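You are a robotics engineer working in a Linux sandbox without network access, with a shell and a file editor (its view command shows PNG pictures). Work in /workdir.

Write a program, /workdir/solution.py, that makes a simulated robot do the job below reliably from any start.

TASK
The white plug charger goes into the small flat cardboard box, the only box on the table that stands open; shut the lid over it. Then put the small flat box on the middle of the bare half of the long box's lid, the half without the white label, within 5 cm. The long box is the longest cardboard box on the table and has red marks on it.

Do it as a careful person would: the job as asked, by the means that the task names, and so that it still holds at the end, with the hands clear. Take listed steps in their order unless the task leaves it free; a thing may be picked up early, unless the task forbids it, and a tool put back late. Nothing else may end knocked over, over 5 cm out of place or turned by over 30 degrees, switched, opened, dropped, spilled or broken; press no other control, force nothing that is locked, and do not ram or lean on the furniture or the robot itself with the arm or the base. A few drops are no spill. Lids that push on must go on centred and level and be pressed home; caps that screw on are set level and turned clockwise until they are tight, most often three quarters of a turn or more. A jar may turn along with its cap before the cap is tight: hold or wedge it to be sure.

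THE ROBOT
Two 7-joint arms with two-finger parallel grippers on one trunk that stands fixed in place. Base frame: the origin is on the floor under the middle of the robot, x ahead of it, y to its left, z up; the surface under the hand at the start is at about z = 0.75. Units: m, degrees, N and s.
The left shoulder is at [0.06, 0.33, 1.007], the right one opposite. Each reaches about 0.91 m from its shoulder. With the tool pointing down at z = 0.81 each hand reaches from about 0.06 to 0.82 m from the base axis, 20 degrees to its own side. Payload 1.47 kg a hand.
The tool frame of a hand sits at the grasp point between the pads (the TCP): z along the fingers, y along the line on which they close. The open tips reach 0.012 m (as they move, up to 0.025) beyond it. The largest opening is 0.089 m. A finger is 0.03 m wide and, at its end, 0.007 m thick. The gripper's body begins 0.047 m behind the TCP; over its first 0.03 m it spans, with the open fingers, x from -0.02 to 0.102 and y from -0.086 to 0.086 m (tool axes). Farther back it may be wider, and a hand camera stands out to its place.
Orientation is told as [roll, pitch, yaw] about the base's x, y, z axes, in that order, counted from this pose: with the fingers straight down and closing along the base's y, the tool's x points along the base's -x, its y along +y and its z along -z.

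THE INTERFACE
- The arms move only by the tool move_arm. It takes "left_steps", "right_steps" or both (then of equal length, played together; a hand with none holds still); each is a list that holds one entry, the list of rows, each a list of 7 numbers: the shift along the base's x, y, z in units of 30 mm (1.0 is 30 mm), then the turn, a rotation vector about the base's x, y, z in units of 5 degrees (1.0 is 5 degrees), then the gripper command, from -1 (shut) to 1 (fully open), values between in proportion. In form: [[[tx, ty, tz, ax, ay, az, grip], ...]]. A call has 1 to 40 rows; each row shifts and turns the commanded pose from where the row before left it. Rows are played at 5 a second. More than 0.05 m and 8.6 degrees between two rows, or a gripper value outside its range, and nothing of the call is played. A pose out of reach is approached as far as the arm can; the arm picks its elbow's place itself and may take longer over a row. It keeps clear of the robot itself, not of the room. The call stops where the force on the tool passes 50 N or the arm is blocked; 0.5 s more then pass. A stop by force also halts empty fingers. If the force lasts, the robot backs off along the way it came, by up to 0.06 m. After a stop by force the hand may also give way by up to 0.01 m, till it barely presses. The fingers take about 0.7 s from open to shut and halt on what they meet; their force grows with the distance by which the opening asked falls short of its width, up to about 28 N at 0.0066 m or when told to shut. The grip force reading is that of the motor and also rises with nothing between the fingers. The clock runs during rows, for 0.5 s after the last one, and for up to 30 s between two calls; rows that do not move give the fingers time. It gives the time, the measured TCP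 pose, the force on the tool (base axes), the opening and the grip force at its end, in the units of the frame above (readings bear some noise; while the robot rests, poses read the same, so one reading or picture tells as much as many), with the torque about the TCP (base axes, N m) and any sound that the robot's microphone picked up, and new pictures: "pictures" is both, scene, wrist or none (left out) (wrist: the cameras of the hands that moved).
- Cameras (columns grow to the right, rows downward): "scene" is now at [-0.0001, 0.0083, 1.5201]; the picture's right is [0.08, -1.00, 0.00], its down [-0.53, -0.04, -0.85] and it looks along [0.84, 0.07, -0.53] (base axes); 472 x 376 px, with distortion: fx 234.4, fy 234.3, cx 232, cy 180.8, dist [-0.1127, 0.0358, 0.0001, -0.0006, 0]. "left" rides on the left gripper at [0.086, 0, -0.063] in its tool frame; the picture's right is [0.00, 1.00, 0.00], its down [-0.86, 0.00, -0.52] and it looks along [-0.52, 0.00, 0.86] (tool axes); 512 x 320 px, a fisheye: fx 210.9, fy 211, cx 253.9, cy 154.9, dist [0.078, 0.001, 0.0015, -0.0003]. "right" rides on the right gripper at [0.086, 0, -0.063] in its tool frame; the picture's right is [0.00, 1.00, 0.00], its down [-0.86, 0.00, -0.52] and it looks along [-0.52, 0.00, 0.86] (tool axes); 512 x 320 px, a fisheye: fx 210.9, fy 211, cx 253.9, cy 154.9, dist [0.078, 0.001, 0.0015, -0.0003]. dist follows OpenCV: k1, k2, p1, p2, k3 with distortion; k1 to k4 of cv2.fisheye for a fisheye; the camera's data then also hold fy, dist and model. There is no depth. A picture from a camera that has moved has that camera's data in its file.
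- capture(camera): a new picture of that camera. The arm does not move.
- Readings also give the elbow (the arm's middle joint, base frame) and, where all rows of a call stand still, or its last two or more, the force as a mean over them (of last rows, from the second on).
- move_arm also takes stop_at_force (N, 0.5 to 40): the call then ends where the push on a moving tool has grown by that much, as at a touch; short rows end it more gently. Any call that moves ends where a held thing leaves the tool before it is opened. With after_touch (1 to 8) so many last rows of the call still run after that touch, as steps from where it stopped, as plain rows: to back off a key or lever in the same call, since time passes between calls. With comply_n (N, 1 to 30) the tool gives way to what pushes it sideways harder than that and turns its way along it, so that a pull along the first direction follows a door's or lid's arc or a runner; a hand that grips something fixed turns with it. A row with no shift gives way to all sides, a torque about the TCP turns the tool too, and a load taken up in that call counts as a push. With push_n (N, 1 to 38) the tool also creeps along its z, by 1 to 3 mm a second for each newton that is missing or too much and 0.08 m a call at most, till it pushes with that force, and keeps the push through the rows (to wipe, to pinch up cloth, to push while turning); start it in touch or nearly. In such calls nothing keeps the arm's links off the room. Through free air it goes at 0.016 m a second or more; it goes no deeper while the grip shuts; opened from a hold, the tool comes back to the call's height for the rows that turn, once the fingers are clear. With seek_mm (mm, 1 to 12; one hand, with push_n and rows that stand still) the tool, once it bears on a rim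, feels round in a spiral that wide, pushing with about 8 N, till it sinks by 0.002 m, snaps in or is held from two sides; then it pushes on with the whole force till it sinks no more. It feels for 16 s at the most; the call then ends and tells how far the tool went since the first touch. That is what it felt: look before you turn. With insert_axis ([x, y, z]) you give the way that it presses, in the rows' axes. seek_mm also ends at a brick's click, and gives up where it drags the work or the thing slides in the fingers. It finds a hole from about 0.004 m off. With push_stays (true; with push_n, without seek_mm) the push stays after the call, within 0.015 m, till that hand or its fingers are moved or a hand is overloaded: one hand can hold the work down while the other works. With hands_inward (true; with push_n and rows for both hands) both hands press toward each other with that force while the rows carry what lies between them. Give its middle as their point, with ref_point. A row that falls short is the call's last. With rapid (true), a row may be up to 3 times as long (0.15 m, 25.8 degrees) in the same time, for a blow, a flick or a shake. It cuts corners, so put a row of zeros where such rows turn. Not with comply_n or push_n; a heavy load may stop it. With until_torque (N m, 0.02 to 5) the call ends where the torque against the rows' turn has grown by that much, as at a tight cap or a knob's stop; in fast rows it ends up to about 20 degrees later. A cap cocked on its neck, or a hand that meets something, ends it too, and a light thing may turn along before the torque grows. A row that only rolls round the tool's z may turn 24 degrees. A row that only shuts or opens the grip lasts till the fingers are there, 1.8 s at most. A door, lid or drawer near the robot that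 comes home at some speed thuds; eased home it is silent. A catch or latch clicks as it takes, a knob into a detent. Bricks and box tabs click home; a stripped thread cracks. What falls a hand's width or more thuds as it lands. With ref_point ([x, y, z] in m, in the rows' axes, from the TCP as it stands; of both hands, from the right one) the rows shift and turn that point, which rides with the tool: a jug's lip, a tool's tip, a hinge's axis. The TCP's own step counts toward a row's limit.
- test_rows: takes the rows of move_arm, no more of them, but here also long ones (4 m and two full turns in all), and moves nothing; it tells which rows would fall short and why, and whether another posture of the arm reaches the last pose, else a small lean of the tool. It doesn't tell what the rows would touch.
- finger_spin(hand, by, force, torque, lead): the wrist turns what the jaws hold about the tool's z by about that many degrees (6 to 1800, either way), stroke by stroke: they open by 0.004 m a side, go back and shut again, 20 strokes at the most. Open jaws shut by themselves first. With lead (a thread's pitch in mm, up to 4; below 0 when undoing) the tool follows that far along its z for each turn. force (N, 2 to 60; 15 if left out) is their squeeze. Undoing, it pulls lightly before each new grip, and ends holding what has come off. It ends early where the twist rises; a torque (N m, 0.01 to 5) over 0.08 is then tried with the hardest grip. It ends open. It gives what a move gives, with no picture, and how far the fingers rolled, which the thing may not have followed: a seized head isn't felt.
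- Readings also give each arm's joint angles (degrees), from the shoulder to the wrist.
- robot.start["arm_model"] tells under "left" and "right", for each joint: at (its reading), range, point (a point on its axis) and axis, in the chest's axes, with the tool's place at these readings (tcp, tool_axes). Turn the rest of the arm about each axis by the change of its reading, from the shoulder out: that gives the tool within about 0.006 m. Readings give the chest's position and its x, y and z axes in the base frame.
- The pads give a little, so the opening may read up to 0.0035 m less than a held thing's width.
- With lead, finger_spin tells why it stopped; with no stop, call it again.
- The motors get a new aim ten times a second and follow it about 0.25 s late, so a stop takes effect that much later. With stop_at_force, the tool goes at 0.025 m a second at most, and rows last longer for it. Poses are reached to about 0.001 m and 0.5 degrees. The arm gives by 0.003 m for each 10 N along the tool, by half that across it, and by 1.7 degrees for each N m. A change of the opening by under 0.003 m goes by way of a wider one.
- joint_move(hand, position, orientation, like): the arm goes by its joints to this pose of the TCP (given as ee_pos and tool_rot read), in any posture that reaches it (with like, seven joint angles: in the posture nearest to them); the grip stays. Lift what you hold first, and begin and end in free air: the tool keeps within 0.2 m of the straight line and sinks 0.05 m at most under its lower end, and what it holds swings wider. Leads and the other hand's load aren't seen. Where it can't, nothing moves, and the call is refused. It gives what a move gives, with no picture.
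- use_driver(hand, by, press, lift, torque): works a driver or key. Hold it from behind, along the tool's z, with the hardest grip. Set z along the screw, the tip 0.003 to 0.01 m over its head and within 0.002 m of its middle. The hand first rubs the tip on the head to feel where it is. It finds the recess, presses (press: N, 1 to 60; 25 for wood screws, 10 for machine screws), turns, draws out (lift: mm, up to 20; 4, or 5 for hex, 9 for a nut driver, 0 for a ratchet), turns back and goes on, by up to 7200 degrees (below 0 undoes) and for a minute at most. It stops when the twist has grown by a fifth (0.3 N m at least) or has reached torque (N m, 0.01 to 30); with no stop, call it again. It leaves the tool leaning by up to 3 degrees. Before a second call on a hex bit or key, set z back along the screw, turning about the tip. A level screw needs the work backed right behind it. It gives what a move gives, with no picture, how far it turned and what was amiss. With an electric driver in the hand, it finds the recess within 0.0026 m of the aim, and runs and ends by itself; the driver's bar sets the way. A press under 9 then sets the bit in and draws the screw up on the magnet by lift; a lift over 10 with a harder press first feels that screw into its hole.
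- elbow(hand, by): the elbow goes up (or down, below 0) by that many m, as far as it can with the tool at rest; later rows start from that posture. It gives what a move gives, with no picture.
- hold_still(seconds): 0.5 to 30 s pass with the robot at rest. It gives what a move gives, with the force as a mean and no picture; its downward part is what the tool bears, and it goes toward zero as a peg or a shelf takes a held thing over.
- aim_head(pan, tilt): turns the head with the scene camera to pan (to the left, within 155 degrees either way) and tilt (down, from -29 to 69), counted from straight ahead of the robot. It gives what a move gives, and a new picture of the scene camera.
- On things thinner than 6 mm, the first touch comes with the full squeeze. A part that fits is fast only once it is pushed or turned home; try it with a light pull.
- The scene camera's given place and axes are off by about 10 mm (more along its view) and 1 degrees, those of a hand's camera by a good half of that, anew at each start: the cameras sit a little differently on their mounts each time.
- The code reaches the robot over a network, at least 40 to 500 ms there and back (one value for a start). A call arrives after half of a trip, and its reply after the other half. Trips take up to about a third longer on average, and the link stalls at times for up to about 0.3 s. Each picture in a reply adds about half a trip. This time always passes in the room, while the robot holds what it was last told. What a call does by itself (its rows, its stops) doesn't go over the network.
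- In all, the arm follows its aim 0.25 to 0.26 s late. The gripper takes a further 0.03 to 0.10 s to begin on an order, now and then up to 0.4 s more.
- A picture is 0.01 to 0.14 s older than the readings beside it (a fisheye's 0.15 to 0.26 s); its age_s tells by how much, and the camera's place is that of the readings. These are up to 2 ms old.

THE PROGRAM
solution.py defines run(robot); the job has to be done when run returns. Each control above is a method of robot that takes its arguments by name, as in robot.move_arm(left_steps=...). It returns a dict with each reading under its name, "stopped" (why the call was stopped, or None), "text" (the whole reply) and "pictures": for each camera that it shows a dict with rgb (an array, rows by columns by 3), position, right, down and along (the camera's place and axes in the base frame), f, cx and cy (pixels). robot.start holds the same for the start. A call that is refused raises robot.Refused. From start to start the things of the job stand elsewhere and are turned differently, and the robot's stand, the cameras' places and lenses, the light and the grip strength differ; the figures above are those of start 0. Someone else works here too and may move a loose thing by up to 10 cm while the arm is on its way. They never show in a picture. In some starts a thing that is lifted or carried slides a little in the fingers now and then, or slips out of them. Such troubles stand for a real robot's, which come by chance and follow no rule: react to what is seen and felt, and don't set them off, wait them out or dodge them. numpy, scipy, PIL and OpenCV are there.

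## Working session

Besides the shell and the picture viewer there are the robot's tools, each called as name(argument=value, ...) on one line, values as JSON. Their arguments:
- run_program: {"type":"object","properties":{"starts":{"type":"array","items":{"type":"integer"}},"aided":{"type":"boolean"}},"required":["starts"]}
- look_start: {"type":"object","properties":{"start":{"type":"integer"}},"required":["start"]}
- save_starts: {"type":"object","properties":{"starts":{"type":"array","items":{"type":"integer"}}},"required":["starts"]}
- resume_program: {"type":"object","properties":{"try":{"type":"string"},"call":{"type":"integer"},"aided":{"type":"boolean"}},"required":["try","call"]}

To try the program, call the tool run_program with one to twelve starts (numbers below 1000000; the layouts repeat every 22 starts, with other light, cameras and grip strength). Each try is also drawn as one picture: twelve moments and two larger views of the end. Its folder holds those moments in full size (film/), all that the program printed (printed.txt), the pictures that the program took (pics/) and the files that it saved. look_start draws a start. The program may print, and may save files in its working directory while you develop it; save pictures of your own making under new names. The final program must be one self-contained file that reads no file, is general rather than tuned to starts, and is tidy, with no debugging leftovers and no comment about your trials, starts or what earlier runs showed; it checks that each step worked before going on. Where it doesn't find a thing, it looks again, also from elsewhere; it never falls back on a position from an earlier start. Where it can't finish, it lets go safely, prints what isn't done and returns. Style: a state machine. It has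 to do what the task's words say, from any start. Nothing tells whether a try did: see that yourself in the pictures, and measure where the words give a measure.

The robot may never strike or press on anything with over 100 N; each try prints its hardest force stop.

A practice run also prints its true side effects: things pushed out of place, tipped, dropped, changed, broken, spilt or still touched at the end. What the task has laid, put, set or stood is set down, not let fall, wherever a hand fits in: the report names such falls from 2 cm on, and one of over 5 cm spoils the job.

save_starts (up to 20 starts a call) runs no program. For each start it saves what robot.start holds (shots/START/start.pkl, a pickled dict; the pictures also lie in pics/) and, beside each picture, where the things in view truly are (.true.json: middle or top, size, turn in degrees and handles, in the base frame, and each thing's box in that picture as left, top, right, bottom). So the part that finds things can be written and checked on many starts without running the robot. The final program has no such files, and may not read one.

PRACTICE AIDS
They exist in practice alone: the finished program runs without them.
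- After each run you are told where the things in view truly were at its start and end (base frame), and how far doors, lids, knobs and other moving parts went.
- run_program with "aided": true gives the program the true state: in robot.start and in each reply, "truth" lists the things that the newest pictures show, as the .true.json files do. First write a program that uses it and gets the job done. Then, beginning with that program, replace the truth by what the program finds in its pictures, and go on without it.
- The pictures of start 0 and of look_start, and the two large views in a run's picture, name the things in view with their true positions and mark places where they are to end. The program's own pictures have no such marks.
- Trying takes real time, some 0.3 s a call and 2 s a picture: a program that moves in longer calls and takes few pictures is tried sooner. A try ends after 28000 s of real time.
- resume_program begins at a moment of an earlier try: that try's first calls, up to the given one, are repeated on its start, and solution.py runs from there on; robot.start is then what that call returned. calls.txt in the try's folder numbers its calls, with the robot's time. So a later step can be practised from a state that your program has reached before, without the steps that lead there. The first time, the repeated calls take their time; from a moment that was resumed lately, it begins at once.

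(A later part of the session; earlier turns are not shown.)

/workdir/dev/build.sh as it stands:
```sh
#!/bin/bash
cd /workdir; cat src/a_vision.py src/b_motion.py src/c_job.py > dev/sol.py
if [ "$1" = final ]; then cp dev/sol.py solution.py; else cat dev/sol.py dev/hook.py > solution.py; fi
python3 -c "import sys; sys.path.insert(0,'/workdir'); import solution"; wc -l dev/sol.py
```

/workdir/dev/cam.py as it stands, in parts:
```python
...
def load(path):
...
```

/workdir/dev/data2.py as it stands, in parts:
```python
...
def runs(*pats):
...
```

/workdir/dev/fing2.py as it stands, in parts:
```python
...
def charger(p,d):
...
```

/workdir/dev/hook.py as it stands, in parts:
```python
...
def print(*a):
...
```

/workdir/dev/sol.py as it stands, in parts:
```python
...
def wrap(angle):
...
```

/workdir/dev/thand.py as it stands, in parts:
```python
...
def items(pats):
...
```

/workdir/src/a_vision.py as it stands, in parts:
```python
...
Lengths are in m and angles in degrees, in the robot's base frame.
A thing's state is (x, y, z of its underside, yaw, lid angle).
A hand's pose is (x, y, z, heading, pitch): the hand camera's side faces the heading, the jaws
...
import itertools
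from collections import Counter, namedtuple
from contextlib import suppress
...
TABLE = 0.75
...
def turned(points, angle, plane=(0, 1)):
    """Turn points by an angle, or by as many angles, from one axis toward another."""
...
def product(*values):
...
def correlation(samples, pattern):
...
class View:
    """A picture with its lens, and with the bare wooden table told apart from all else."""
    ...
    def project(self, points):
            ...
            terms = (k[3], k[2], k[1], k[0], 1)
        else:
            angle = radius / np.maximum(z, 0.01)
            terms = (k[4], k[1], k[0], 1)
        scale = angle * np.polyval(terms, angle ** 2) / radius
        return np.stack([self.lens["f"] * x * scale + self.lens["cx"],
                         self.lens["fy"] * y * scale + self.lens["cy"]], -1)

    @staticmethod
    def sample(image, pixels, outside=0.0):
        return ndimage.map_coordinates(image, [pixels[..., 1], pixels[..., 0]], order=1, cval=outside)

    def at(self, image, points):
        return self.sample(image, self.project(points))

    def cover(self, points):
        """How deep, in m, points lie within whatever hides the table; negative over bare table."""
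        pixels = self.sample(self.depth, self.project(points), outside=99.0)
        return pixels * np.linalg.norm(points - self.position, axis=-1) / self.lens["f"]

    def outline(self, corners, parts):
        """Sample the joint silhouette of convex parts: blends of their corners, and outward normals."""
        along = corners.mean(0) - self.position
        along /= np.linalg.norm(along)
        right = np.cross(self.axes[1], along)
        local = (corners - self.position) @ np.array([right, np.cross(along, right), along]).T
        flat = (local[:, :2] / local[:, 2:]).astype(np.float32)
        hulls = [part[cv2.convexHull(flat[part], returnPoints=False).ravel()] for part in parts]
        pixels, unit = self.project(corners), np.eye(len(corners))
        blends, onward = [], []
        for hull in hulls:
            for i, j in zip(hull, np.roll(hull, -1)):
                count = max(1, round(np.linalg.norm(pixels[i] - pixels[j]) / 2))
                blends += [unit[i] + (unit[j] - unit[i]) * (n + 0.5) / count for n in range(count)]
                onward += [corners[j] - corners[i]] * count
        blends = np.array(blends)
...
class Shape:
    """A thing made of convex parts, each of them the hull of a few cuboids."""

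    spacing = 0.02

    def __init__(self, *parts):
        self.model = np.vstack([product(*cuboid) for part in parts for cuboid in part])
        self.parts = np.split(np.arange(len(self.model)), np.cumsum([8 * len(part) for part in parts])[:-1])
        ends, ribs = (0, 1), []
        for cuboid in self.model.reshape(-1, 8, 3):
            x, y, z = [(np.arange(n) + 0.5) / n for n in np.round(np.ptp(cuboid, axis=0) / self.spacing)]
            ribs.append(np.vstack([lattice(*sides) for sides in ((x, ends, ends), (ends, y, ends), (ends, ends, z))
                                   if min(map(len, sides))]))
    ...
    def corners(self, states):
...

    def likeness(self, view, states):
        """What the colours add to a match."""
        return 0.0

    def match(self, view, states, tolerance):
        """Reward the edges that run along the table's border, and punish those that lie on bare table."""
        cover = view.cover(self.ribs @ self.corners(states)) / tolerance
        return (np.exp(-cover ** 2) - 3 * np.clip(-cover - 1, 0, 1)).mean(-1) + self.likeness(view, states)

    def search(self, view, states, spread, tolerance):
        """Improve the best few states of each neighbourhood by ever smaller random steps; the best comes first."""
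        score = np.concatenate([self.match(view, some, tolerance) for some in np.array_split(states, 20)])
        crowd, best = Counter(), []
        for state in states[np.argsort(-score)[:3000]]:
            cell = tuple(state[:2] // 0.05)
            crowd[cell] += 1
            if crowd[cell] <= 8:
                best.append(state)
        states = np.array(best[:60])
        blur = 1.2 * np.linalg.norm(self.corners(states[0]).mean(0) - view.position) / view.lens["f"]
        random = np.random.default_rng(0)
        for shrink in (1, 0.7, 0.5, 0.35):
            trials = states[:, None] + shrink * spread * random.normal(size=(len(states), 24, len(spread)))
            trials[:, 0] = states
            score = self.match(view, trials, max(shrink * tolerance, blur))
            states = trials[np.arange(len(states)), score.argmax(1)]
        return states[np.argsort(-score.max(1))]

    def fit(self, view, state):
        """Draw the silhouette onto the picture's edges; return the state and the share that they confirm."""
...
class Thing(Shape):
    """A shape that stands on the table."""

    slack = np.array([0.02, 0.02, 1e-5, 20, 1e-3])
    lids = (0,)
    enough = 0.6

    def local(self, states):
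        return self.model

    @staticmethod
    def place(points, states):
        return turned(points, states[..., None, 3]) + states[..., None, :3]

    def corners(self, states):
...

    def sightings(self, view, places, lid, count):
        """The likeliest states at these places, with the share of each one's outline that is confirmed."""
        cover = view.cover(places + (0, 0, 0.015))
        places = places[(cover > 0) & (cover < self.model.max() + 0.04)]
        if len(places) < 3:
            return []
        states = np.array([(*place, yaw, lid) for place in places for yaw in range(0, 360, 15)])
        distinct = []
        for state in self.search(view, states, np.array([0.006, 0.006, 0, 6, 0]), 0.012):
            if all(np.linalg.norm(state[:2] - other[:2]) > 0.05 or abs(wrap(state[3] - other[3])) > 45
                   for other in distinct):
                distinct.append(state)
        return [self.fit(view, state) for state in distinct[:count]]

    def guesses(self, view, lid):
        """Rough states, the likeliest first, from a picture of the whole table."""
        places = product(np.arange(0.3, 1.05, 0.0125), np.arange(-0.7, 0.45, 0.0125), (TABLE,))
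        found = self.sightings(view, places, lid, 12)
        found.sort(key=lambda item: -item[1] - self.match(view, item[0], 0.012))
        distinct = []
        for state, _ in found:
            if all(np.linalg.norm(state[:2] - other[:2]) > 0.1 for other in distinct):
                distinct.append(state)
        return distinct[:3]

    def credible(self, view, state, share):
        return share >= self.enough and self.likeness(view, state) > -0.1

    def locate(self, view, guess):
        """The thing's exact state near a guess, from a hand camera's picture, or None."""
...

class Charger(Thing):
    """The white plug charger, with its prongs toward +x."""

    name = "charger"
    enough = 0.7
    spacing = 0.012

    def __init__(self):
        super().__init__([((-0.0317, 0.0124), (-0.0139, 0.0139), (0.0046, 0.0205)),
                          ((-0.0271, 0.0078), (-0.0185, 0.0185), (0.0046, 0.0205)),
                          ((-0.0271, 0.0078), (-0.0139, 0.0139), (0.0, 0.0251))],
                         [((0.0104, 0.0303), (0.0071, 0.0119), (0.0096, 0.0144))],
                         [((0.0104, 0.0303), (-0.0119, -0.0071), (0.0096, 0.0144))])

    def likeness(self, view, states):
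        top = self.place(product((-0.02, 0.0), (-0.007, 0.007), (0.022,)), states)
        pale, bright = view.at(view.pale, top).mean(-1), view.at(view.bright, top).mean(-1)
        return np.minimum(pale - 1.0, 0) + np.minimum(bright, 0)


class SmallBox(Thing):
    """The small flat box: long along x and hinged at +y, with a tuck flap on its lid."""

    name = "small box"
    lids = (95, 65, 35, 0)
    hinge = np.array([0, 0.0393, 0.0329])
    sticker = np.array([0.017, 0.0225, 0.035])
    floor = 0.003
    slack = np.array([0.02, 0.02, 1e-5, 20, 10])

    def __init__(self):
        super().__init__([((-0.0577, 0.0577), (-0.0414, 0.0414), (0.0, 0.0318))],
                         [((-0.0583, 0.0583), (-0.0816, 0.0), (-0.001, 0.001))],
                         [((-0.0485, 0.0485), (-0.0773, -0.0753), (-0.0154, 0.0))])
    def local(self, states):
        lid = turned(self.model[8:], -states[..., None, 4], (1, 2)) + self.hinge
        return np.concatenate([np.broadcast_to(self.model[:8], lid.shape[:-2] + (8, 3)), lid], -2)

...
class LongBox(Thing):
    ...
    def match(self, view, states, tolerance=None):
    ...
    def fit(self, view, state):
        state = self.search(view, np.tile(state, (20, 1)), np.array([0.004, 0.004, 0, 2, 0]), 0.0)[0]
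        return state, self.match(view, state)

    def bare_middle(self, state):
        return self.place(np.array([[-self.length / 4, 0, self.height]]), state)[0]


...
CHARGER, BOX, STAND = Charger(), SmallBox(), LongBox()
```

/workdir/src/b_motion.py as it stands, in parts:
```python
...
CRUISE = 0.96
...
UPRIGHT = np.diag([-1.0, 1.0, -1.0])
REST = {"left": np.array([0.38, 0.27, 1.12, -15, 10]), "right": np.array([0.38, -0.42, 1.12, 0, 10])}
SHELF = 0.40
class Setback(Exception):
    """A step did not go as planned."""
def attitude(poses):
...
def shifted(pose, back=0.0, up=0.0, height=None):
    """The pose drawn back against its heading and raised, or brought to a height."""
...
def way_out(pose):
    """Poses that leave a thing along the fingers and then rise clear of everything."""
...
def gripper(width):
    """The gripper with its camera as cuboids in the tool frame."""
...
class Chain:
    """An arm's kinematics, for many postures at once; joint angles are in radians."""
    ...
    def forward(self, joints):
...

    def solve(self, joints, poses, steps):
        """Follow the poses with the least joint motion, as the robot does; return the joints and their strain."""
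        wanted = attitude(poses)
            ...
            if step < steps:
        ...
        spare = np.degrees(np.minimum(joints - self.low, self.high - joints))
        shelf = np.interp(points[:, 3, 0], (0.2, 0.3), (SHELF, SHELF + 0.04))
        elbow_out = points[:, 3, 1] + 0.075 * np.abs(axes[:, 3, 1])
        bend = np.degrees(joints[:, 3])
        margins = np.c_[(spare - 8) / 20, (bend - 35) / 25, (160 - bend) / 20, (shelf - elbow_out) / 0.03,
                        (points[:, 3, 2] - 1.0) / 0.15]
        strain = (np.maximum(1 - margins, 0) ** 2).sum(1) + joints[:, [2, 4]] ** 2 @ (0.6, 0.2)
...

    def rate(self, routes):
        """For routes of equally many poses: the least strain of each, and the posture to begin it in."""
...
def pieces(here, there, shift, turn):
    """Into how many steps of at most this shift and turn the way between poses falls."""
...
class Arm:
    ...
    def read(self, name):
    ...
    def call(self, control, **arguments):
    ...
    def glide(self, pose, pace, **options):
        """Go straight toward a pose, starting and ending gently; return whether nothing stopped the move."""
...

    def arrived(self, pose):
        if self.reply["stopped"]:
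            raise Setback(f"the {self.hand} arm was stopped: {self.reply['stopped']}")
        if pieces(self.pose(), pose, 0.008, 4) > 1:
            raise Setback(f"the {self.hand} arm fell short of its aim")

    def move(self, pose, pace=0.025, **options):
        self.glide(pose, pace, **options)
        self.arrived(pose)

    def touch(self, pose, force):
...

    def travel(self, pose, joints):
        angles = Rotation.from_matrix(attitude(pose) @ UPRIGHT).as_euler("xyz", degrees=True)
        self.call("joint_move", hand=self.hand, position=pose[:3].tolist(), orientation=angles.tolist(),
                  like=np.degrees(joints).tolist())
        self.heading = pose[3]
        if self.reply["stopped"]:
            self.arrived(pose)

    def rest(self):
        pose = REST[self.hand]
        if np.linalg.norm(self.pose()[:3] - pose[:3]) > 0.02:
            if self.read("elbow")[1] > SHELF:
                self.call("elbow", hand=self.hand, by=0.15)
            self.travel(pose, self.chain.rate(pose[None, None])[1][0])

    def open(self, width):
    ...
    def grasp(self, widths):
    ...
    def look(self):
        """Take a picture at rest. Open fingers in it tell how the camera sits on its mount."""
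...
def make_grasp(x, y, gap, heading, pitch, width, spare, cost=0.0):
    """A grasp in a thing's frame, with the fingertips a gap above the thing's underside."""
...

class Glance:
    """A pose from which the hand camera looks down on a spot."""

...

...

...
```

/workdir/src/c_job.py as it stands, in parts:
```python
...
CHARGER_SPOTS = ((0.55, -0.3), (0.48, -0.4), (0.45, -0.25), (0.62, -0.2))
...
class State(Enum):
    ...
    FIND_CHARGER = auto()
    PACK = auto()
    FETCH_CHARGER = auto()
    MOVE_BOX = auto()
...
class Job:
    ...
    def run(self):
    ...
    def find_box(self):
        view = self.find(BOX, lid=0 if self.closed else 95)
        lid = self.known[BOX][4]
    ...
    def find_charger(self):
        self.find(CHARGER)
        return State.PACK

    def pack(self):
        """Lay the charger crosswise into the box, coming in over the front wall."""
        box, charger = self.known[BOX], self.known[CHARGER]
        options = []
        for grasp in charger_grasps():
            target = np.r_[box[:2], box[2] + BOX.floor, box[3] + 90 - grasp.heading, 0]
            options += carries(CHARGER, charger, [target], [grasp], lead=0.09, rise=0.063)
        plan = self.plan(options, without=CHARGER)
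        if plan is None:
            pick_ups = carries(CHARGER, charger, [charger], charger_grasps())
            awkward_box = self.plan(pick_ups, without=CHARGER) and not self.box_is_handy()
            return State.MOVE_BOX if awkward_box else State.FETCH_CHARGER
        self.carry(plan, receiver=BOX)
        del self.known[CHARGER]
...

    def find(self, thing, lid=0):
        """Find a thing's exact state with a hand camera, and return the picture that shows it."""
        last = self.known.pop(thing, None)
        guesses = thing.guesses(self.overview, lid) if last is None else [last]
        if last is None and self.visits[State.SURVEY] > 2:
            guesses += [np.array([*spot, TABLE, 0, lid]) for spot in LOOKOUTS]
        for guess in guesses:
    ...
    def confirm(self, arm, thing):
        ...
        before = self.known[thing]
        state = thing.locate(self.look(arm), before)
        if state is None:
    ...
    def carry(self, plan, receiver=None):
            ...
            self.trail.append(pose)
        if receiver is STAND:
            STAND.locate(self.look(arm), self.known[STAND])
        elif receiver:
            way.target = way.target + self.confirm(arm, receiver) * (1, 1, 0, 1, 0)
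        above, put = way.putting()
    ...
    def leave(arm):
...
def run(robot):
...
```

```bash
cd /workdir && python3 - <<'E'
p='src/a_vision.py'; s=open(p).read()
def rep(a,b):
    global s
    assert s.count(a)==1,(s.count(a),a); s=s.replace(a,b)
rep("A thing's state is (x, y, z of its underside, yaw, lid angle).","A thing's state is (x, y, z of its underside, yaw, form); the form is the small box's lid angle,\nor which way up the charger is.")
rep("    lids = (0,)\n","    forms = (0,)\n")
rep("    lids = (95, 65, 35, 0)\n","    forms = (95, 65, 35, 0)\n")
rep("def sightings(self, view, places, lid, count):","def sightings(self, view, places, form, count):")
rep("[(*place, yaw, lid) for place","[(*place, yaw, form) for place")
rep("def guesses(self, view, lid):","def guesses(self, view, form):")
rep("self.sightings(view, places, lid, 12)","self.sightings(view, places, form, 12)")
old=s[s.index('    def credible(self, view, state, share):'):s.index('class Charger(Thing):')]
rep(old,'''    def locate(self, view, guess, leniency=0.0):
        """The thing's exact state near a guess, from a hand camera's picture, or None."""
        found = [self.fit(view, guess)]
        if found[0][1] < self.enough + 0.2 or self.likeness(view, found[0][0]) < -0.1:
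            span = np.arange(-0.16, 0.161, 0.01)
            places = product(span + guess[0], span + guess[1], (TABLE,))
            found += [item for form in self.forms for item in self.sightings(view, places, form, 3)]
        found = [(share + self.likeness(view, state), state) for state, share in found
                 if share >= self.enough - leniency and self.likeness(view, state) > -0.1]
        return max(found, key=lambda item: item[0])[1] if found else None


''')
rep('''    """The white plug charger, with its prongs toward +x."""

    name = "charger"
    enough = 0.7
''','''    """The white plug charger: flat with its prongs toward +x, or on its side or its back with its thin way along y."""

    name = "charger"
    forms = FLAT, ON_SIDE, ON_BACK = 0, 1, 2
    slack = np.array([0.02, 0.02, 1e-5, 20, 1e-5])
    enough = 0.7
''')
old=s[s.index('''
    def likeness(self, view, states):
        top = self.place(product((-0.02, 0.0)'''):s.index("        pale, bright = view.at(view.pale, top)")]
rep(old,'''        x, y, z = self.model.T
        self.models = np.array([self.model, np.c_[x, z - 0.0125, y + 0.0185], np.c_[y, z - 0.0125, x + 0.0317]])
        self.tops = np.array([product((-0.02, 0.0), (-0.007, 0.007), (0.022,)),
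                              product((-0.02, 0.0), (-0.004, 0.004), (0.034,)),
                              product((-0.002, 0.002), (-0.006, 0.006), (0.041,))])

    def local(self, states):
        return self.models[np.rint(states[..., 4]).astype(int)]

    def likeness(self, view, states):
        top = self.place(self.tops[np.rint(states[..., 4]).astype(int)], states)
''')
rep("lid = turned(self.model[8:], -states[..., None, 4], (1, 2)) + self.hinge","lid = turned(self.model[8:], -np.maximum(states[..., None, 4], 0), (1, 2)) + self.hinge")
rep('''    def bare_middle(self, state):''','''    def in_place(self, view, state):
        """Whether the label still shows where it should, with the bare half hidden."""
        pale = view.sample(view.pale, view.project(self.place(self.lid, state)), np.nan)
        seen = np.isfinite(pale) & (self.lid[:, 0] > -0.01)
        return seen.sum() < 60 or correlation(pale[seen], self.label[seen]) > 0.4

    def bare_middle(self, state):''')
open(p,'w').write(s)

p='src/b_motion.py'; s=open(p).read()
rep('''        shelf = np.interp(points[:, 3, 0], (0.2, 0.3), (SHELF, SHELF + 0.04))
        elbow_out = points[:, 3, 1] + 0.075 * np.abs(axes[:, 3, 1])
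''','')
rep('''(160 - bend) / 20, (shelf - elbow_out) / 0.03,
                        (points[:, 3, 2] - 1.0) / 0.15]''','''(160 - bend) / 20, self.elbow_room(points, axes) / 0.03,
                        (points[:, 3, 2] - 1.0) / 0.15]''')
rep('''    def solve(self, joints, poses, steps):''','''    @staticmethod
    def elbow_room(points, axes):
        """How far the elbow's housing keeps from the shelf on the robot's left."""
        return np.interp(points[:, 3, 0], (0.2, 0.3), (SHELF, SHELF + 0.04)) - points[:, 3, 1] - 0.075 * np.abs(axes[:, 3, 1])

    def stopovers(self, here, there):
        """A posture to pass on the way between two others, if going straight would swing wide or low."""
        changes = np.radians(product((0,), (0, 15, -15, 30, -30), (0,), (0, -20), (0,), (0,), (0,)))
        middles, blend = (here + there) / 2 + changes, np.linspace(0, 1, 10)[:, None, None]
        joints = np.concatenate([here + blend * (middles - here), middles + blend * (there - middles)])
        position, _, points, axes = self.forward(joints.reshape(-1, 7))
        start, end = position[0], position[-1]
        excess = np.c_[-0.02 - self.elbow_room(points, axes), np.maximum(points[:, 5, 1], position[:, 1]) - SHELF,
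                       min(start[2], end[2]) - 0.03 - position[:, 2]].clip(0).reshape(len(joints), -1, 3)
        risk = (excess - np.maximum(excess[0], excess[-1])).clip(0).max(0).sum(1) + 0.01 * np.abs(changes).sum(1)
        straight = position[::len(middles)]
        swing = np.linalg.norm(straight[:, None] - np.linspace(start, end, 20), axis=-1).min(1).max()
        return [middles[risk.argmin()]] if risk[0] > 0 or swing > 0.15 else []

    def solve(self, joints, poses, steps):''')
old=s[s.index('    def travel(self, pose, joints):'):s.index('    def rest(self):')]
rep(old,'''    def travel(self, pose, joints):
        """Go through free air to a pose, in the posture nearest to these joint angles."""
        for posture in self.chain.stopovers(np.radians(self.read("joint angles")), joints):
            position, rotation = self.chain.forward(posture[None])[:2]
            self.swing(position[0], rotation[0], posture)
        self.swing(pose[:3], attitude(pose), joints)
        self.heading = pose[3]

    def swing(self, position, rotation, joints):
        angles = Rotation.from_matrix(rotation @ UPRIGHT).as_euler("xyz", degrees=True)
        self.call("joint_move", hand=self.hand, position=position.tolist(), orientation=angles.tolist(),
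                  like=np.degrees(joints).tolist())
        self.unhindered()

''')
rep('''    def arrived(self, pose):
        if self.reply["stopped"]:
            raise Setback(f"the {self.hand} arm was stopped: {self.reply['stopped']}")
        if pieces(self.pose(), pose, 0.008, 4) > 1:
            raise Setback(f"the {self.hand} arm fell short of its aim")

    def move(self, pose, pace=0.025, **options):
        self.glide(pose, pace, **options)
        self.arrived(pose)
''','''    def unhindered(self):
        if self.reply["stopped"]:
            raise Setback(f"the {self.hand} arm was stopped: {self.reply['stopped']}")

    def move(self, pose, pace=0.025, **options):
        self.glide(pose, pace, **options)
        self.unhindered()
        if pieces(self.pose(), pose, 0.008, 4) > 1:
            raise Setback(f"the {self.hand} arm fell short of its aim")
''')
rep('''class Glance:''','''class Nudge:
    """A way to tip a standing charger flat, with the back of a closed finger against its top edge."""

    opening = 0.0

    def __init__(self, charger, side, heading, pitch):
        self.thing, self.source, self.side = CHARGER, charger, side
        self.grasp = make_grasp(-0.01 * (charger[4] < CHARGER.ON_BACK - 0.5), 0, 0.026, heading, pitch, 0.0, 0.0)
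        self.cost = pitch / 60 + 10 * np.linalg.norm(self.beside(0.05)[:2] - CHARGER_SPOTS[0])

    def beside(self, way, up=0.0):
        """The pose in which the fingers have gone so far past the charger's middle."""
        position = turned(self.grasp.offset + np.array([0, self.side * way, up]), self.source[3]) + self.source[:3]
        return np.r_[position, self.source[3] + self.grasp.heading, self.grasp.pitch]

    def approach(self):
        return [shifted(self.beside(-0.034), back=0.07, height=CRUISE), shifted(self.beside(-0.034), back=0.04, up=0.06)]

    def pushing(self):
        return [self.beside(-0.034, 0.03), self.beside(-0.034), self.beside(-0.021), self.beside(0.008, 0.008)]

    def poses(self):
        return self.approach() + self.pushing() + way_out(self.pushing()[-1])

    def clearance(self, obstacles):
        landing = np.array([((-0.04, 0.04), (-0.02, 0.02), (-0.03, 0.0))])
        return min(clearance(self.poses(), gripper(self.opening), attitude, obstacles),
                   0.004 + clearance([self.beside(0), self.beside(0.03)], landing, lambda pose: turned(np.eye(3), pose[3]).T, obstacles))


class Glance:''')
open(p,'w').write(s)

p='src/c_job.py'; s=open(p).read()
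rep("    PACK = auto()\n","    TIP_CHARGER = auto()\n    PACK = auto()\n")
rep("view = self.find(BOX, lid=0 if self.closed else 95)","view = self.find(BOX, form=0 if self.closed else 95)")
rep('''        self.find(CHARGER)
        return State.PACK
''','''        self.find(CHARGER)
        return State.PACK if round(self.known[CHARGER][4]) == CHARGER.FLAT else State.TIP_CHARGER

    def tip_charger(self):
        """Tip a charger that stands too tall for the box onto its face."""
        options = [Nudge(self.known[CHARGER], side, heading, pitch)
                   for side in (-1, 1) for heading in (0, 180) for pitch in (10, 30, 45)]
        plan = self.plan(options, without=CHARGER)
        if plan is None:
            return State.FETCH_CHARGER
        self.approach(plan)
        for pose in plan.option.pushing():
            plan.arm.move(pose, 0.004, stop_at_force=5)
        self.leave(plan.arm)
        return State.FIND_CHARGER
''')
rep("def find(self, thing, lid=0):","def find(self, thing, form=0):")
rep("thing.guesses(self.overview, lid)","thing.guesses(self.overview, form)")
rep("np.array([*spot, TABLE, 0, lid])","np.array([*spot, TABLE, 0, form])")
rep("state = thing.locate(self.look(arm), before)","state = thing.locate(self.look(arm), before, leniency=0.2)")
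rep('''        if receiver is STAND:
            STAND.locate(self.look(arm), self.known[STAND])
        elif receiver:
            way.target''','''        if receiver is BOX:
            way.target''')
rep('''        if receiver is STAND:
            self.look(arm)
''','''        if receiver is STAND and not STAND.in_place(self.look(arm), self.known[STAND]):
            raise Setback("the long box has moved")
''')
open(p,'w').write(s)
E
python3 - <<'E'
import sys; sys.path.insert(0,'/workdir/dev')
import subprocess; subprocess.run('/workdir/dev/build.sh')
from sol import *; from data2 import *; import pickle
np.set_printoptions(precision=3,suppress=True,linewidth=200)
name,log,off=next(runs('011_start10'))
for n in (30,47,10,15):
    r=log[n-1][3]; h=next(iter(r['pictures'])); v=View(r['pictures'][h],off[h])
    g=np.array([0.87,-0.30,.75,0,0]) if n>20 else np.array([.81,-.28,.75,0,0]); span=np.arange(-0.1,0.1,0.01); pl=product(span+g[0],span+g[1],(TABLE,))
    print(n,CHARGER.locate(v,g),[[round(sh,2) for s,sh in CHARGER.sightings(v,pl,f,3)] for f in range(3)])
for pat,ns in (('011_start9',(65,71)),('011_start8',(65,71)),('011_start7',(92,98)),('011_start1',(72,78))):
    name,log,off=next(runs(pat)); T=next(tr(r,'long box') for _,_,_,r in log if tr(r,'long box')); T=np.array([*T['centre'][:2],.75,T['yaw']+90,0])
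    for n in ns:
        r=log[n-1][3]; h=next(iter(r['pictures'])); v=View(r['pictures'][h],off[h]); o=[]
        for d in ((0,0),(.02,0),(-.02,0),(0,.02),(0,-.02),(0,.04),(0,-.04),(-.05,0),(0,.1),(0,-.1)):
            st=T+np.r_[d,0,0,0]; pale=v.sample(v.pale,v.project(STAND.place(STAND.lid,st)),np.nan); seen=np.isfinite(pale)&(STAND.lid[:,0]>-0.01); o.append(correlation(pale[seen],STAND.label[seen]))
        print(pat,n,np.array(o).round(2))
S=pickle.load(open('/workdir/shots/7/start.pkl','rb')); c=Chain(S,'left'); there=c.rate(REST['left'][None,None])[1][0]
for here in ([116.4,-15.6,-107.0,102.2,-15.5,73.7,-166.7],[38.2,-16.7,-27.4,125.6,-8.1,69.5,-165.4],[32.0,-28.5,-14.1,122.8,-6.7,85.0,-159.8],[58.2,-10.4,-28.1,113.1,-5.0,76.2,-148.3],[72.0,3.0,-41.0,127.0,-46.0,24.0,70.0]):
    here=np.radians(here); via=c.stopovers(here,there); path=[here]+via+[there]
    J=np.vstack([np.linspace(a,b,20) for a,b in zip(path,path[1:])]); pos,_,pts,ax=c.forward(J)
    print(np.degrees(via).round(),'elbow y max',pts[:,3,1].max().round(3),'start',pts[0,3,1].round(3),'room',c.elbow_room(pts,ax).min().round(3),'tcp',pos.min(0),pos.max(0))
E
```

```text
1213 dev/sol.py
30 [ 0.878 -0.309  0.75  -5.714  1.   ] [[np.float64(0.41), np.float64(0.31), np.float64(0.35)], [np.float64(1.0), np.float64(0.71), np.float64(0.69)], [np.float64(0.43), np.float64(0.46), np.float64(0.72)]]
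47 [ 0.878 -0.309  0.75  -5.571  1.   ] [[np.float64(0.37), np.float64(0.35), np.float64(0.36)], [np.float64(1.0), np.float64(0.73), np.float64(0.7)], [np.float64(0.46), np.float64(0.39), np.float64(0.67)]]
10 [ 0.802 -0.283  0.75  57.335  0.   ] [[np.float64(0.31), np.float64(0.62), np.float64(0.34)], [np.float64(0.34), np.float64(0.6), np.float64(0.27)], [np.float64(0.45), np.float64(0.3), np.float64(0.33)]]
15 None [[np.float64(0.29), np.float64(0.29), np.float64(0.99)], [np.float64(0.21), np.float64(0.13), np.float64(0.15)], [np.float64(0.15), np.float64(0.14), np.float64(0.38)]]
011_start9 65 [ 0.98  0.29  0.52  0.49  0.57  0.32  0.36  0.02 -0.12 -0.03]
011_start9 71 [0.97 0.35 0.43 0.57 0.59 0.37 0.39 0.04 0.04 0.01]
011_start8 65 [ 0.99  0.3   0.56  0.47  0.54  0.27  0.33  0.08 -0.1   0.01]
011_start8 71 [0.98 0.31 0.5  0.61 0.6  0.4  0.38 0.06 0.04 0.01]
011_start7 92 [ 0.99  0.54  0.54  0.43  0.56  0.28  0.4   0.07 -0.09  0.02]
011_start7 98 [ 0.98  0.32  0.49  0.6   0.6   0.41  0.38  0.04  0.06 -0.  ]
011_start1 72 [ 0.99  0.29  0.55  0.49  0.56  0.31  0.35  0.04 -0.14 -0.01]
011_start1 78 [0.99 0.31 0.48 0.62 0.6  0.47 0.4  0.04 0.03 0.06]
[[ 48.   2. -44.  94.   0.  78. -94.]] elbow y max 0.391 start 0.391 room -0.063 tcp [0.38  0.27  1.014] [0.568 0.316 1.146]
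[[  9. -29.  -4. 126.   4.  76. -93.]] elbow y max 0.374 start 0.373 room -0.047 tcp [0.38  0.27  1.006] [0.457 0.285 1.12 ]
[] elbow y max 0.391 start 0.391 room -0.061 tcp [0.375 0.253 1.089] [0.387 0.27  1.122]
[[ 19. -10.  -4. 100.   6.  79. -84.]] elbow y max 0.349 start 0.349 room -0.014 tcp [0.38 0.13 1.05] [0.503 0.27  1.162]
[[ 26.  -4. -11. 127. -15.  53.  25.]] elbow y max 0.336 start 0.288 room -0.01 tcp [0.38  0.06  0.943] [0.561 0.284 1.12 ]
```

```bash
cd /workdir && cat > dev/tloc.py <<'E'
import sys,time; sys.path.insert(0,'/workdir/dev')
from sol import *; from data2 import *
np.set_printoptions(precision=1,suppress=True,linewidth=200)
th={'c':CHARGER,'b':BOX}[sys.argv[1]]; nm={CHARGER:'plug charger',BOX:'small flat box'}[th]
rng=np.random.default_rng(int(sys.argv[2])); N=bad=0; t0=time.time(); shares=[]
for name,log,off in runs(*sys.argv[3:]):
    for n,_,kw,r in log:
        for h,pic in r['pictures'].items():
            t=tr(r,nm)
            if h=='scene' or not t or t['foot_top_z'][0]>0.7515 or r[h+'_grip_width']<0.085 or r[h+'_ee_pos'][2]<0.93: continue
            if np.linalg.norm(pic['position'][:2]-t['centre'][:2])>0.13: continue
            if th is CHARGER and t['foot_top_z'][0]>0.751: continue
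            lid=tr(r,'small flat box lid'); f=(95 if lid and lid['centre'][2]>0.81 else 0) if th is BOX else int(t['tilt']>45)
            v=View(pic,off[h]); g=np.r_[t['centre'][:2]+rng.normal(size=2)*0.04,.75,rng.uniform(0,360),f*(th is BOX)]
            s=th.locate(v,g); N+=1
            e=None if s is None else np.r_[(s[:2]-t['centre'][:2])*1000,wrap(s[3]-t['yaw']),s[4]-f]
            if e is None or np.abs(e[:2]).max()>6 or abs(e[2])>3 or (abs(e[3])>(0.5 if th is CHARGER else 15)): bad+=1; print(name,n,e,flush=True)
print(nm,bad,'bad of',N,'%.1fs each'%((time.time()-t0)/N))
E
export OMP_NUM_THREADS=1; python3 dev/tloc.py c 0 '009*' '010*' '011*' > /tmp/o1 2>&1 & python3 dev/tloc.py b 0 '009*' '010*' '011_start[1789]' > /tmp/o2 2>&1; wait; cat /tmp/o1 /tmp/o2
```

```text
011_start10 40 None
011_start10 89 None
011_start10 140 [-9.8  4.5  0.1  1. ]
plug charger 3 bad of 50 1.1s each
small flat box 0 bad of 35 2.0s each
```

```bash
cd /workdir && python3 - <<'E'
p='src/a_vision.py'; s=open(p).read()
def rep(a,b):
    global s
    assert s.count(a)==1,(s.count(a),a); s=s.replace(a,b)
rep('''        """Improve the best few states of each neighbourhood by ever smaller random steps; the best comes first."""
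        score = np.concatenate([self.match(view, some, tolerance) for some in np.array_split(states, 20)])
        crowd, best = Counter(), []
        for state in states[np.argsort(-score)[:3000]]:
            cell = tuple(state[:2] // 0.05)
            crowd[cell] += 1
            if crowd[cell] <= 8:
                best.append(state)
        states = np.array(best[:60])
''','''        """Improve the best state of each neighbourhood by ever smaller random steps; the best comes first."""
        score = np.concatenate([self.match(view, some, tolerance) for some in np.array_split(states, 20)])
        states = states[np.argsort(-score)]
        leaders = np.unique(states // (5 * spread + 1e-9) * (spread > 0), axis=0, return_index=True)[1]
        states = states[np.sort(leaders)[:120]]
''')
rep("self.sightings(view, places, form, 3)]","self.sightings(view, places, form, 6)]")
rep("state = self.search(view, np.tile(state, (20, 1)), np.array([0.004, 0.004, 0, 2, 0]), 0.0)[0]",
    "nearby = state + product((-0.01, 0, 0.01), (-0.01, 0, 0.01), (0,), (-3, 0, 3), (0,))\n        state = self.search(view, nearby, np.array([0.003, 0.003, 0, 1.5, 0]), 0.0)[0]")
rep("self.label[seen]) > 0.4","self.label[seen]) > 0.7")
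rep("from collections import Counter, namedtuple","from collections import Counter, namedtuple")
open(p,'w').write(s)
E
dev/build.sh; export OMP_NUM_THREADS=1; (python3 dev/tloc.py c 0 '009*' '010*' '011*'; python3 dev/tloc.py c 1 '009*' '010*' '011*'; python3 dev/thead.py '009*' '010*') > /tmp/o1 2>&1 & (python3 dev/tloc.py b 0 '009*' '010*' '011_start[1789]'; python3 dev/thead.py '011*') > /tmp/o2 2>&1; wait; cat /tmp/o1 /tmp/o2
```

```text
1210 dev/sol.py
011_start10 40 None
011_start10 89 None
011_start7 34 None
plug charger 3 bad of 50 1.8s each
011_start10 40 None
011_start10 89 None
011_start7 10 None
plug charger 3 bad of 50 2.0s each
009/2   | cha 1.40(0.84) e 4 vs 0.85(0.66) 1s | sma 1.61(0.94) e 2 vs 1.00(0.44) 2s | lon 1.65(0.82) e 4 vs 1.06(0.53) 4s
010/0   | cha 1.37(0.94) e63 vs 0.75(0.54) 1s | sma 1.37(0.92) e32 vs 1.07(0.78) 1s | lon 1.58(0.79) e34 vs 1.12(0.56) 2s
010/3   | cha 1.29(0.74) e14 vs 0.85(0.61) 1s | sma 1.48(0.97) e 7 vs 0.92(0.51) 1s | lon 1.63(0.81) e19 vs 1.19(0.59) 2s
010/5   | cha 1.40(0.86) e 9 vs 0.86(0.63) 1s | sma 1.58(0.97) e 9 vs 0.97(0.43) 1s | lon 1.66(0.83) e 7 vs 1.23(0.62) 3s
010/6   | cha 1.28(0.78) e10 vs 0.94(0.75) 1s | sma 1.63(0.92) e15 vs 1.01(0.52) 2s | lon 1.55(0.77) e21 vs 1.09(0.55) 4s
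small flat box 0 bad of 35 3.3s each
011/1   | cha 1.47(0.76) e11 vs 0.93(0.64) 2s | sma 1.60(0.95) e14 vs 0.84(0.53) 3s | lon 1.60(0.80) e26 vs 1.24(0.62) 9s
011/10  | cha 1.26(0.76) e21 vs 0.80(0.62) 4s | sma 1.54(1.00) e 7 vs 0.79(0.51) 3s | lon 1.57(0.78) e12 vs 1.21(0.60) 5s
011/4   | cha 1.33(0.76) e25 vs 0.81(0.62) 1s | sma 1.48(0.94) e24 vs 1.00(0.74) 1s | lon 1.61(0.81) e39 vs 1.21(0.61) 3s
011/7   | cha 1.38(0.83) e23 vs 0.86(0.65) 1s | sma 1.60(0.94) e21 vs 0.85(0.39) 1s | lon 1.64(0.82) e29 vs 1.04(0.52) 4s
011/8   | cha 1.52(0.96) e10 vs 0.74(0.58) 1s | sma 1.57(1.00) e 7 vs 0.95(0.42) 2s | lon 1.67(0.83) e11 vs 1.15(0.58) 3s
011/9   | cha 1.22(0.75) e23 vs 0.81(0.64) 1s | sma 1.63(0.95) e11 vs 1.06(0.80) 1s | lon 1.53(0.76) e 9 vs 1.10(0.55) 3s
```

```bash
cd /workdir && cat > /tmp/t4.py <<'E'
import sys; sys.path.insert(0,'/workdir/dev')
from sol import *; from data2 import *
np.set_printoptions(precision=3,suppress=True,linewidth=200)
ims=[]
for pat,n in (('011_start10',40),('011_start7',34),('011_start7',10)):
    name,log,off=next(runs(pat)); r=log[n-1][3]; h=next(iter(r['pictures'])); v=View(r['pictures'][h],off[h]); t=tr(r,'plug charger')
    T=np.r_[t['centre'][:2],.75,t['yaw'],int(t['tilt']>45)]; s,sh=CHARGER.fit(v,T); print(pat,n,T,s,sh,'lik',CHARGER.likeness(v,s),'match',CHARGER.match(v,s,0.012),CHARGER.match(v,s,0.0042))
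    span=np.arange(-0.16,0.161,0.01)+0.003
    for s,sh in CHARGER.sightings(v,product(span+T[0],span+T[1],(TABLE,)),T[4],6): print('   ',s,round(sh,2),round(CHARGER.match(v,s,0.0042),2))
    ims.append(np.vstack([r['pictures'][h]['rgb'][...,::-1],np.dstack([np.clip(v.depth*20+128,0,255)]*3).astype(np.uint8)]))
cv2.imwrite('/tmp/m.png',np.hstack(ims))
E
python3 /tmp/t4.py
```

```text
011_start10 40 [ 0.878 -0.312  0.75  -7.     1.   ] [ 0.877 -0.311  0.75  -6.216  1.   ] 0.4675324675324675 lik -1.0539209 match -0.5541424603450811 -0.8521455784149523
    [  0.845  -0.144   0.75  274.354   1.   ] 0.36 -0.0
    [  1.025  -0.149   0.75  309.877   1.   ] 0.1 0.21
    [  0.865  -0.152   0.75  340.694   1.   ] 0.3 -0.28
    [  1.056  -0.271   0.75  256.704   1.   ] 0.17 0.11
    [  1.056  -0.292   0.75  108.454   1.   ] 0.15 0.1
    [  1.055  -0.227   0.75  108.368   1.   ] 0.14 0.11
011_start7 34 [ 0.602 -0.331  0.75  14.     0.   ] [ 0.602 -0.329  0.75  13.911  0.   ] 0.9878048780487805 lik 0.0 match 0.7803506279495399 0.2748534366259381
    [  0.6    -0.329   0.75  183.458   0.   ] 0.3 0.31
    [ 0.602 -0.329  0.75  13.938  0.   ] 0.99 0.27
    [  0.585  -0.336   0.75  206.061   0.   ] 0.41 0.06
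    [  0.592  -0.321   0.75  130.181   0.   ] 0.27 0.08
    [  0.602  -0.334   0.75  349.006   0.   ] 0.27 0.33
    [ 0.601 -0.324  0.75  43.625  0.   ] 0.32 0.33
011_start7 10 [ 0.602 -0.331  0.75  14.     0.   ] [ 0.602 -0.329  0.75  13.894  0.   ] 1.0 lik 0.0 match 0.7873403917547868 0.28131464577077236
    [  0.599  -0.329   0.75  179.336   0.   ] 0.36 0.3
    [  0.584  -0.335   0.75  202.974   0.   ] 0.46 0.07
    [ 0.602 -0.333  0.75  -3.869  0.   ] 0.24 0.33
    [ 0.601 -0.327  0.75  22.771  0.   ] 0.39 0.32
    [  0.591  -0.322   0.75  136.096   0.   ] 0.23 0.16
    [  0.596  -0.342   0.75  284.463   0.   ] 0.19 0.1
```

View /tmp/m.png

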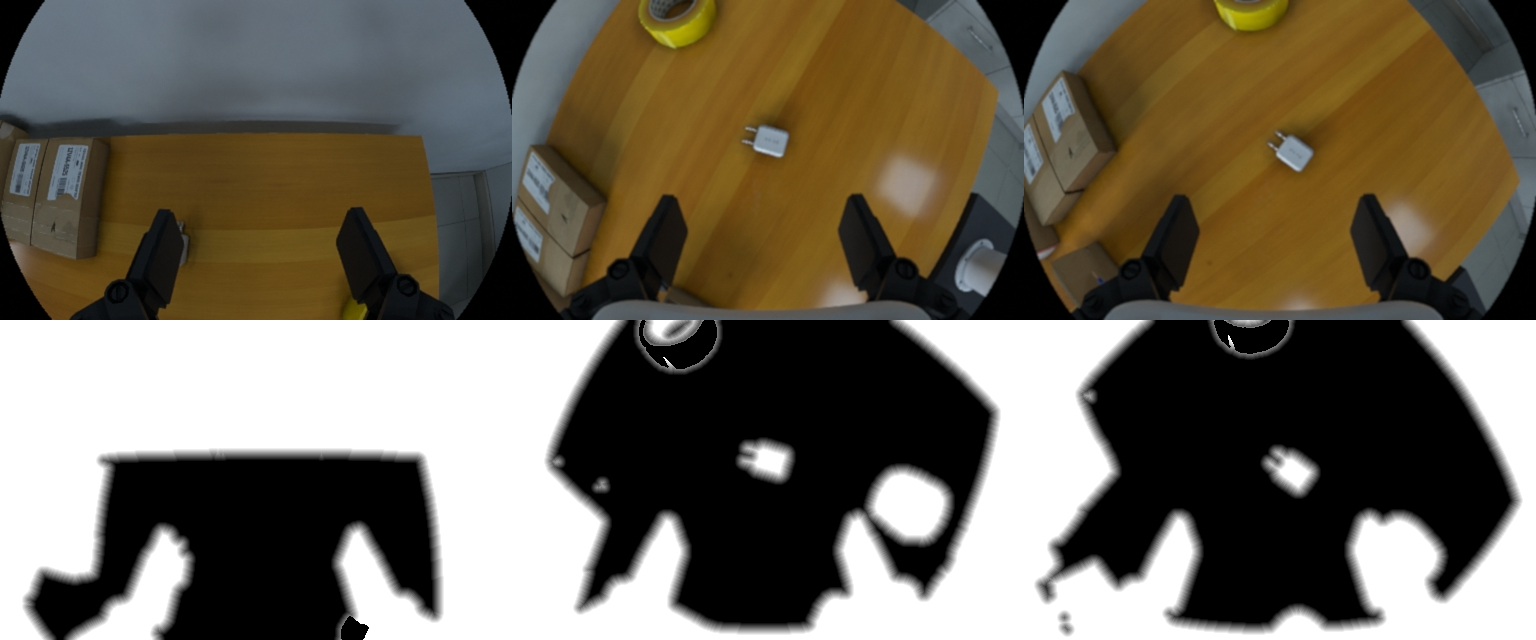

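```bash
cd /workdir && python3 - <<'E'
p='src/a_vision.py'; s=open(p).read()
def rep(a,b):
    global s
    assert s.count(a)==1,(s.count(a),a); s=s.replace(a,b)
rep("    spacing = 0.02\n","    spacing, inset = 0.02, 0.0\n")
rep("    spacing = 0.012\n","    spacing, inset = 0.012, 0.004\n")
rep("cover = view.cover(self.ribs @ self.corners(states)) / tolerance","cover = (view.cover(self.ribs @ self.corners(states)) - self.inset) / tolerance")
open(p,'w').write(s)
E
dev/build.sh; export OMP_NUM_THREADS=1; python3 /tmp/t4.py | tail -14; (python3 dev/tloc.py c 0 '009*' '010*' '011*'; python3 dev/tloc.py c 1 '009*' '010*' '011*') > /tmp/o1 2>&1 & (python3 dev/tloc.py c 2 '009*' '010*' '011*'; python3 dev/thead.py '011*' '010*' | cut -c1-45) > /tmp/o2 2>&1; wait; cat /tmp/o1 /tmp/o2
```

```text
1210 dev/sol.py
011_start7 34 [ 0.602 -0.331  0.75  14.     0.   ] [ 0.602 -0.329  0.75  13.911  0.   ] 0.9878048780487805 lik 0.0 match 0.941740740715404 0.6868636723999397
    [ 0.602 -0.329  0.75  13.915  0.   ] 0.99 0.69
    [  0.584  -0.333   0.75  193.929   0.   ] 0.63 0.31
    [  0.596  -0.341   0.75  289.437   0.   ] 0.14 0.11
    [  0.591  -0.321   0.75  101.172   0.   ] 0.14 -0.02
    [ 0.431 -0.309  0.75  44.549  0.   ] 0.16 -1.14
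    [  0.427  -0.298   0.75  290.805   0.   ] 0.21 -0.86
011_start7 10 [ 0.602 -0.331  0.75  14.     0.   ] [ 0.602 -0.329  0.75  13.894  0.   ] 1.0 lik 0.0 match 0.9464850786103842 0.6990214520136739
    [ 0.602 -0.329  0.75  13.886  0.   ] 1.0 0.7
    [  0.583  -0.334   0.75  193.332   0.   ] 0.63 0.34
    [ 0.424 -0.398  0.75  45.472  0.   ] 0.0 0.29
    [  0.422  -0.401   0.75  245.709   0.   ] 0.0 0.21
    [  0.595  -0.342   0.75  285.69    0.   ] 0.15 0.09
    [ 0.59  -0.321  0.75  98.098  0.   ] 0.14 -0.02
011_start10 40 None
011_start10 89 None
plug charger 2 bad of 50 1.6s each
011_start10 40 None
011_start10 89 None
plug charger 2 bad of 50 1.6s each
011_start10 40 None
011_start10 89 None
plug charger 2 bad of 50 1.6s each
011/1   | cha 1.65(0.78) e 7 vs 1.05(0.64) 1s
011/10  | cha 1.45(0.76) e21 vs 0.96(0.44) 1s
011/4   | cha 1.58(0.82) e21 vs 0.86(0.54) 1s
011/7   | cha 1.58(0.83) e23 vs 0.89(0.63) 1s
011/8   | cha 1.65(0.87) e10 vs 0.84(0.57) 1s
011/9   | cha 1.41(0.73) e31 vs 0.87(0.61) 1s
010/0   | cha 1.56(0.91) e47 vs 0.89(0.59) 1s
010/3   | cha 1.46(0.73) e15 vs 1.00(0.61) 1s
010/5   | cha 1.61(0.86) e 9 vs 1.11(0.48) 1s
010/6   | cha 1.48(0.78) e11 vs 0.96(0.68) 2s
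```

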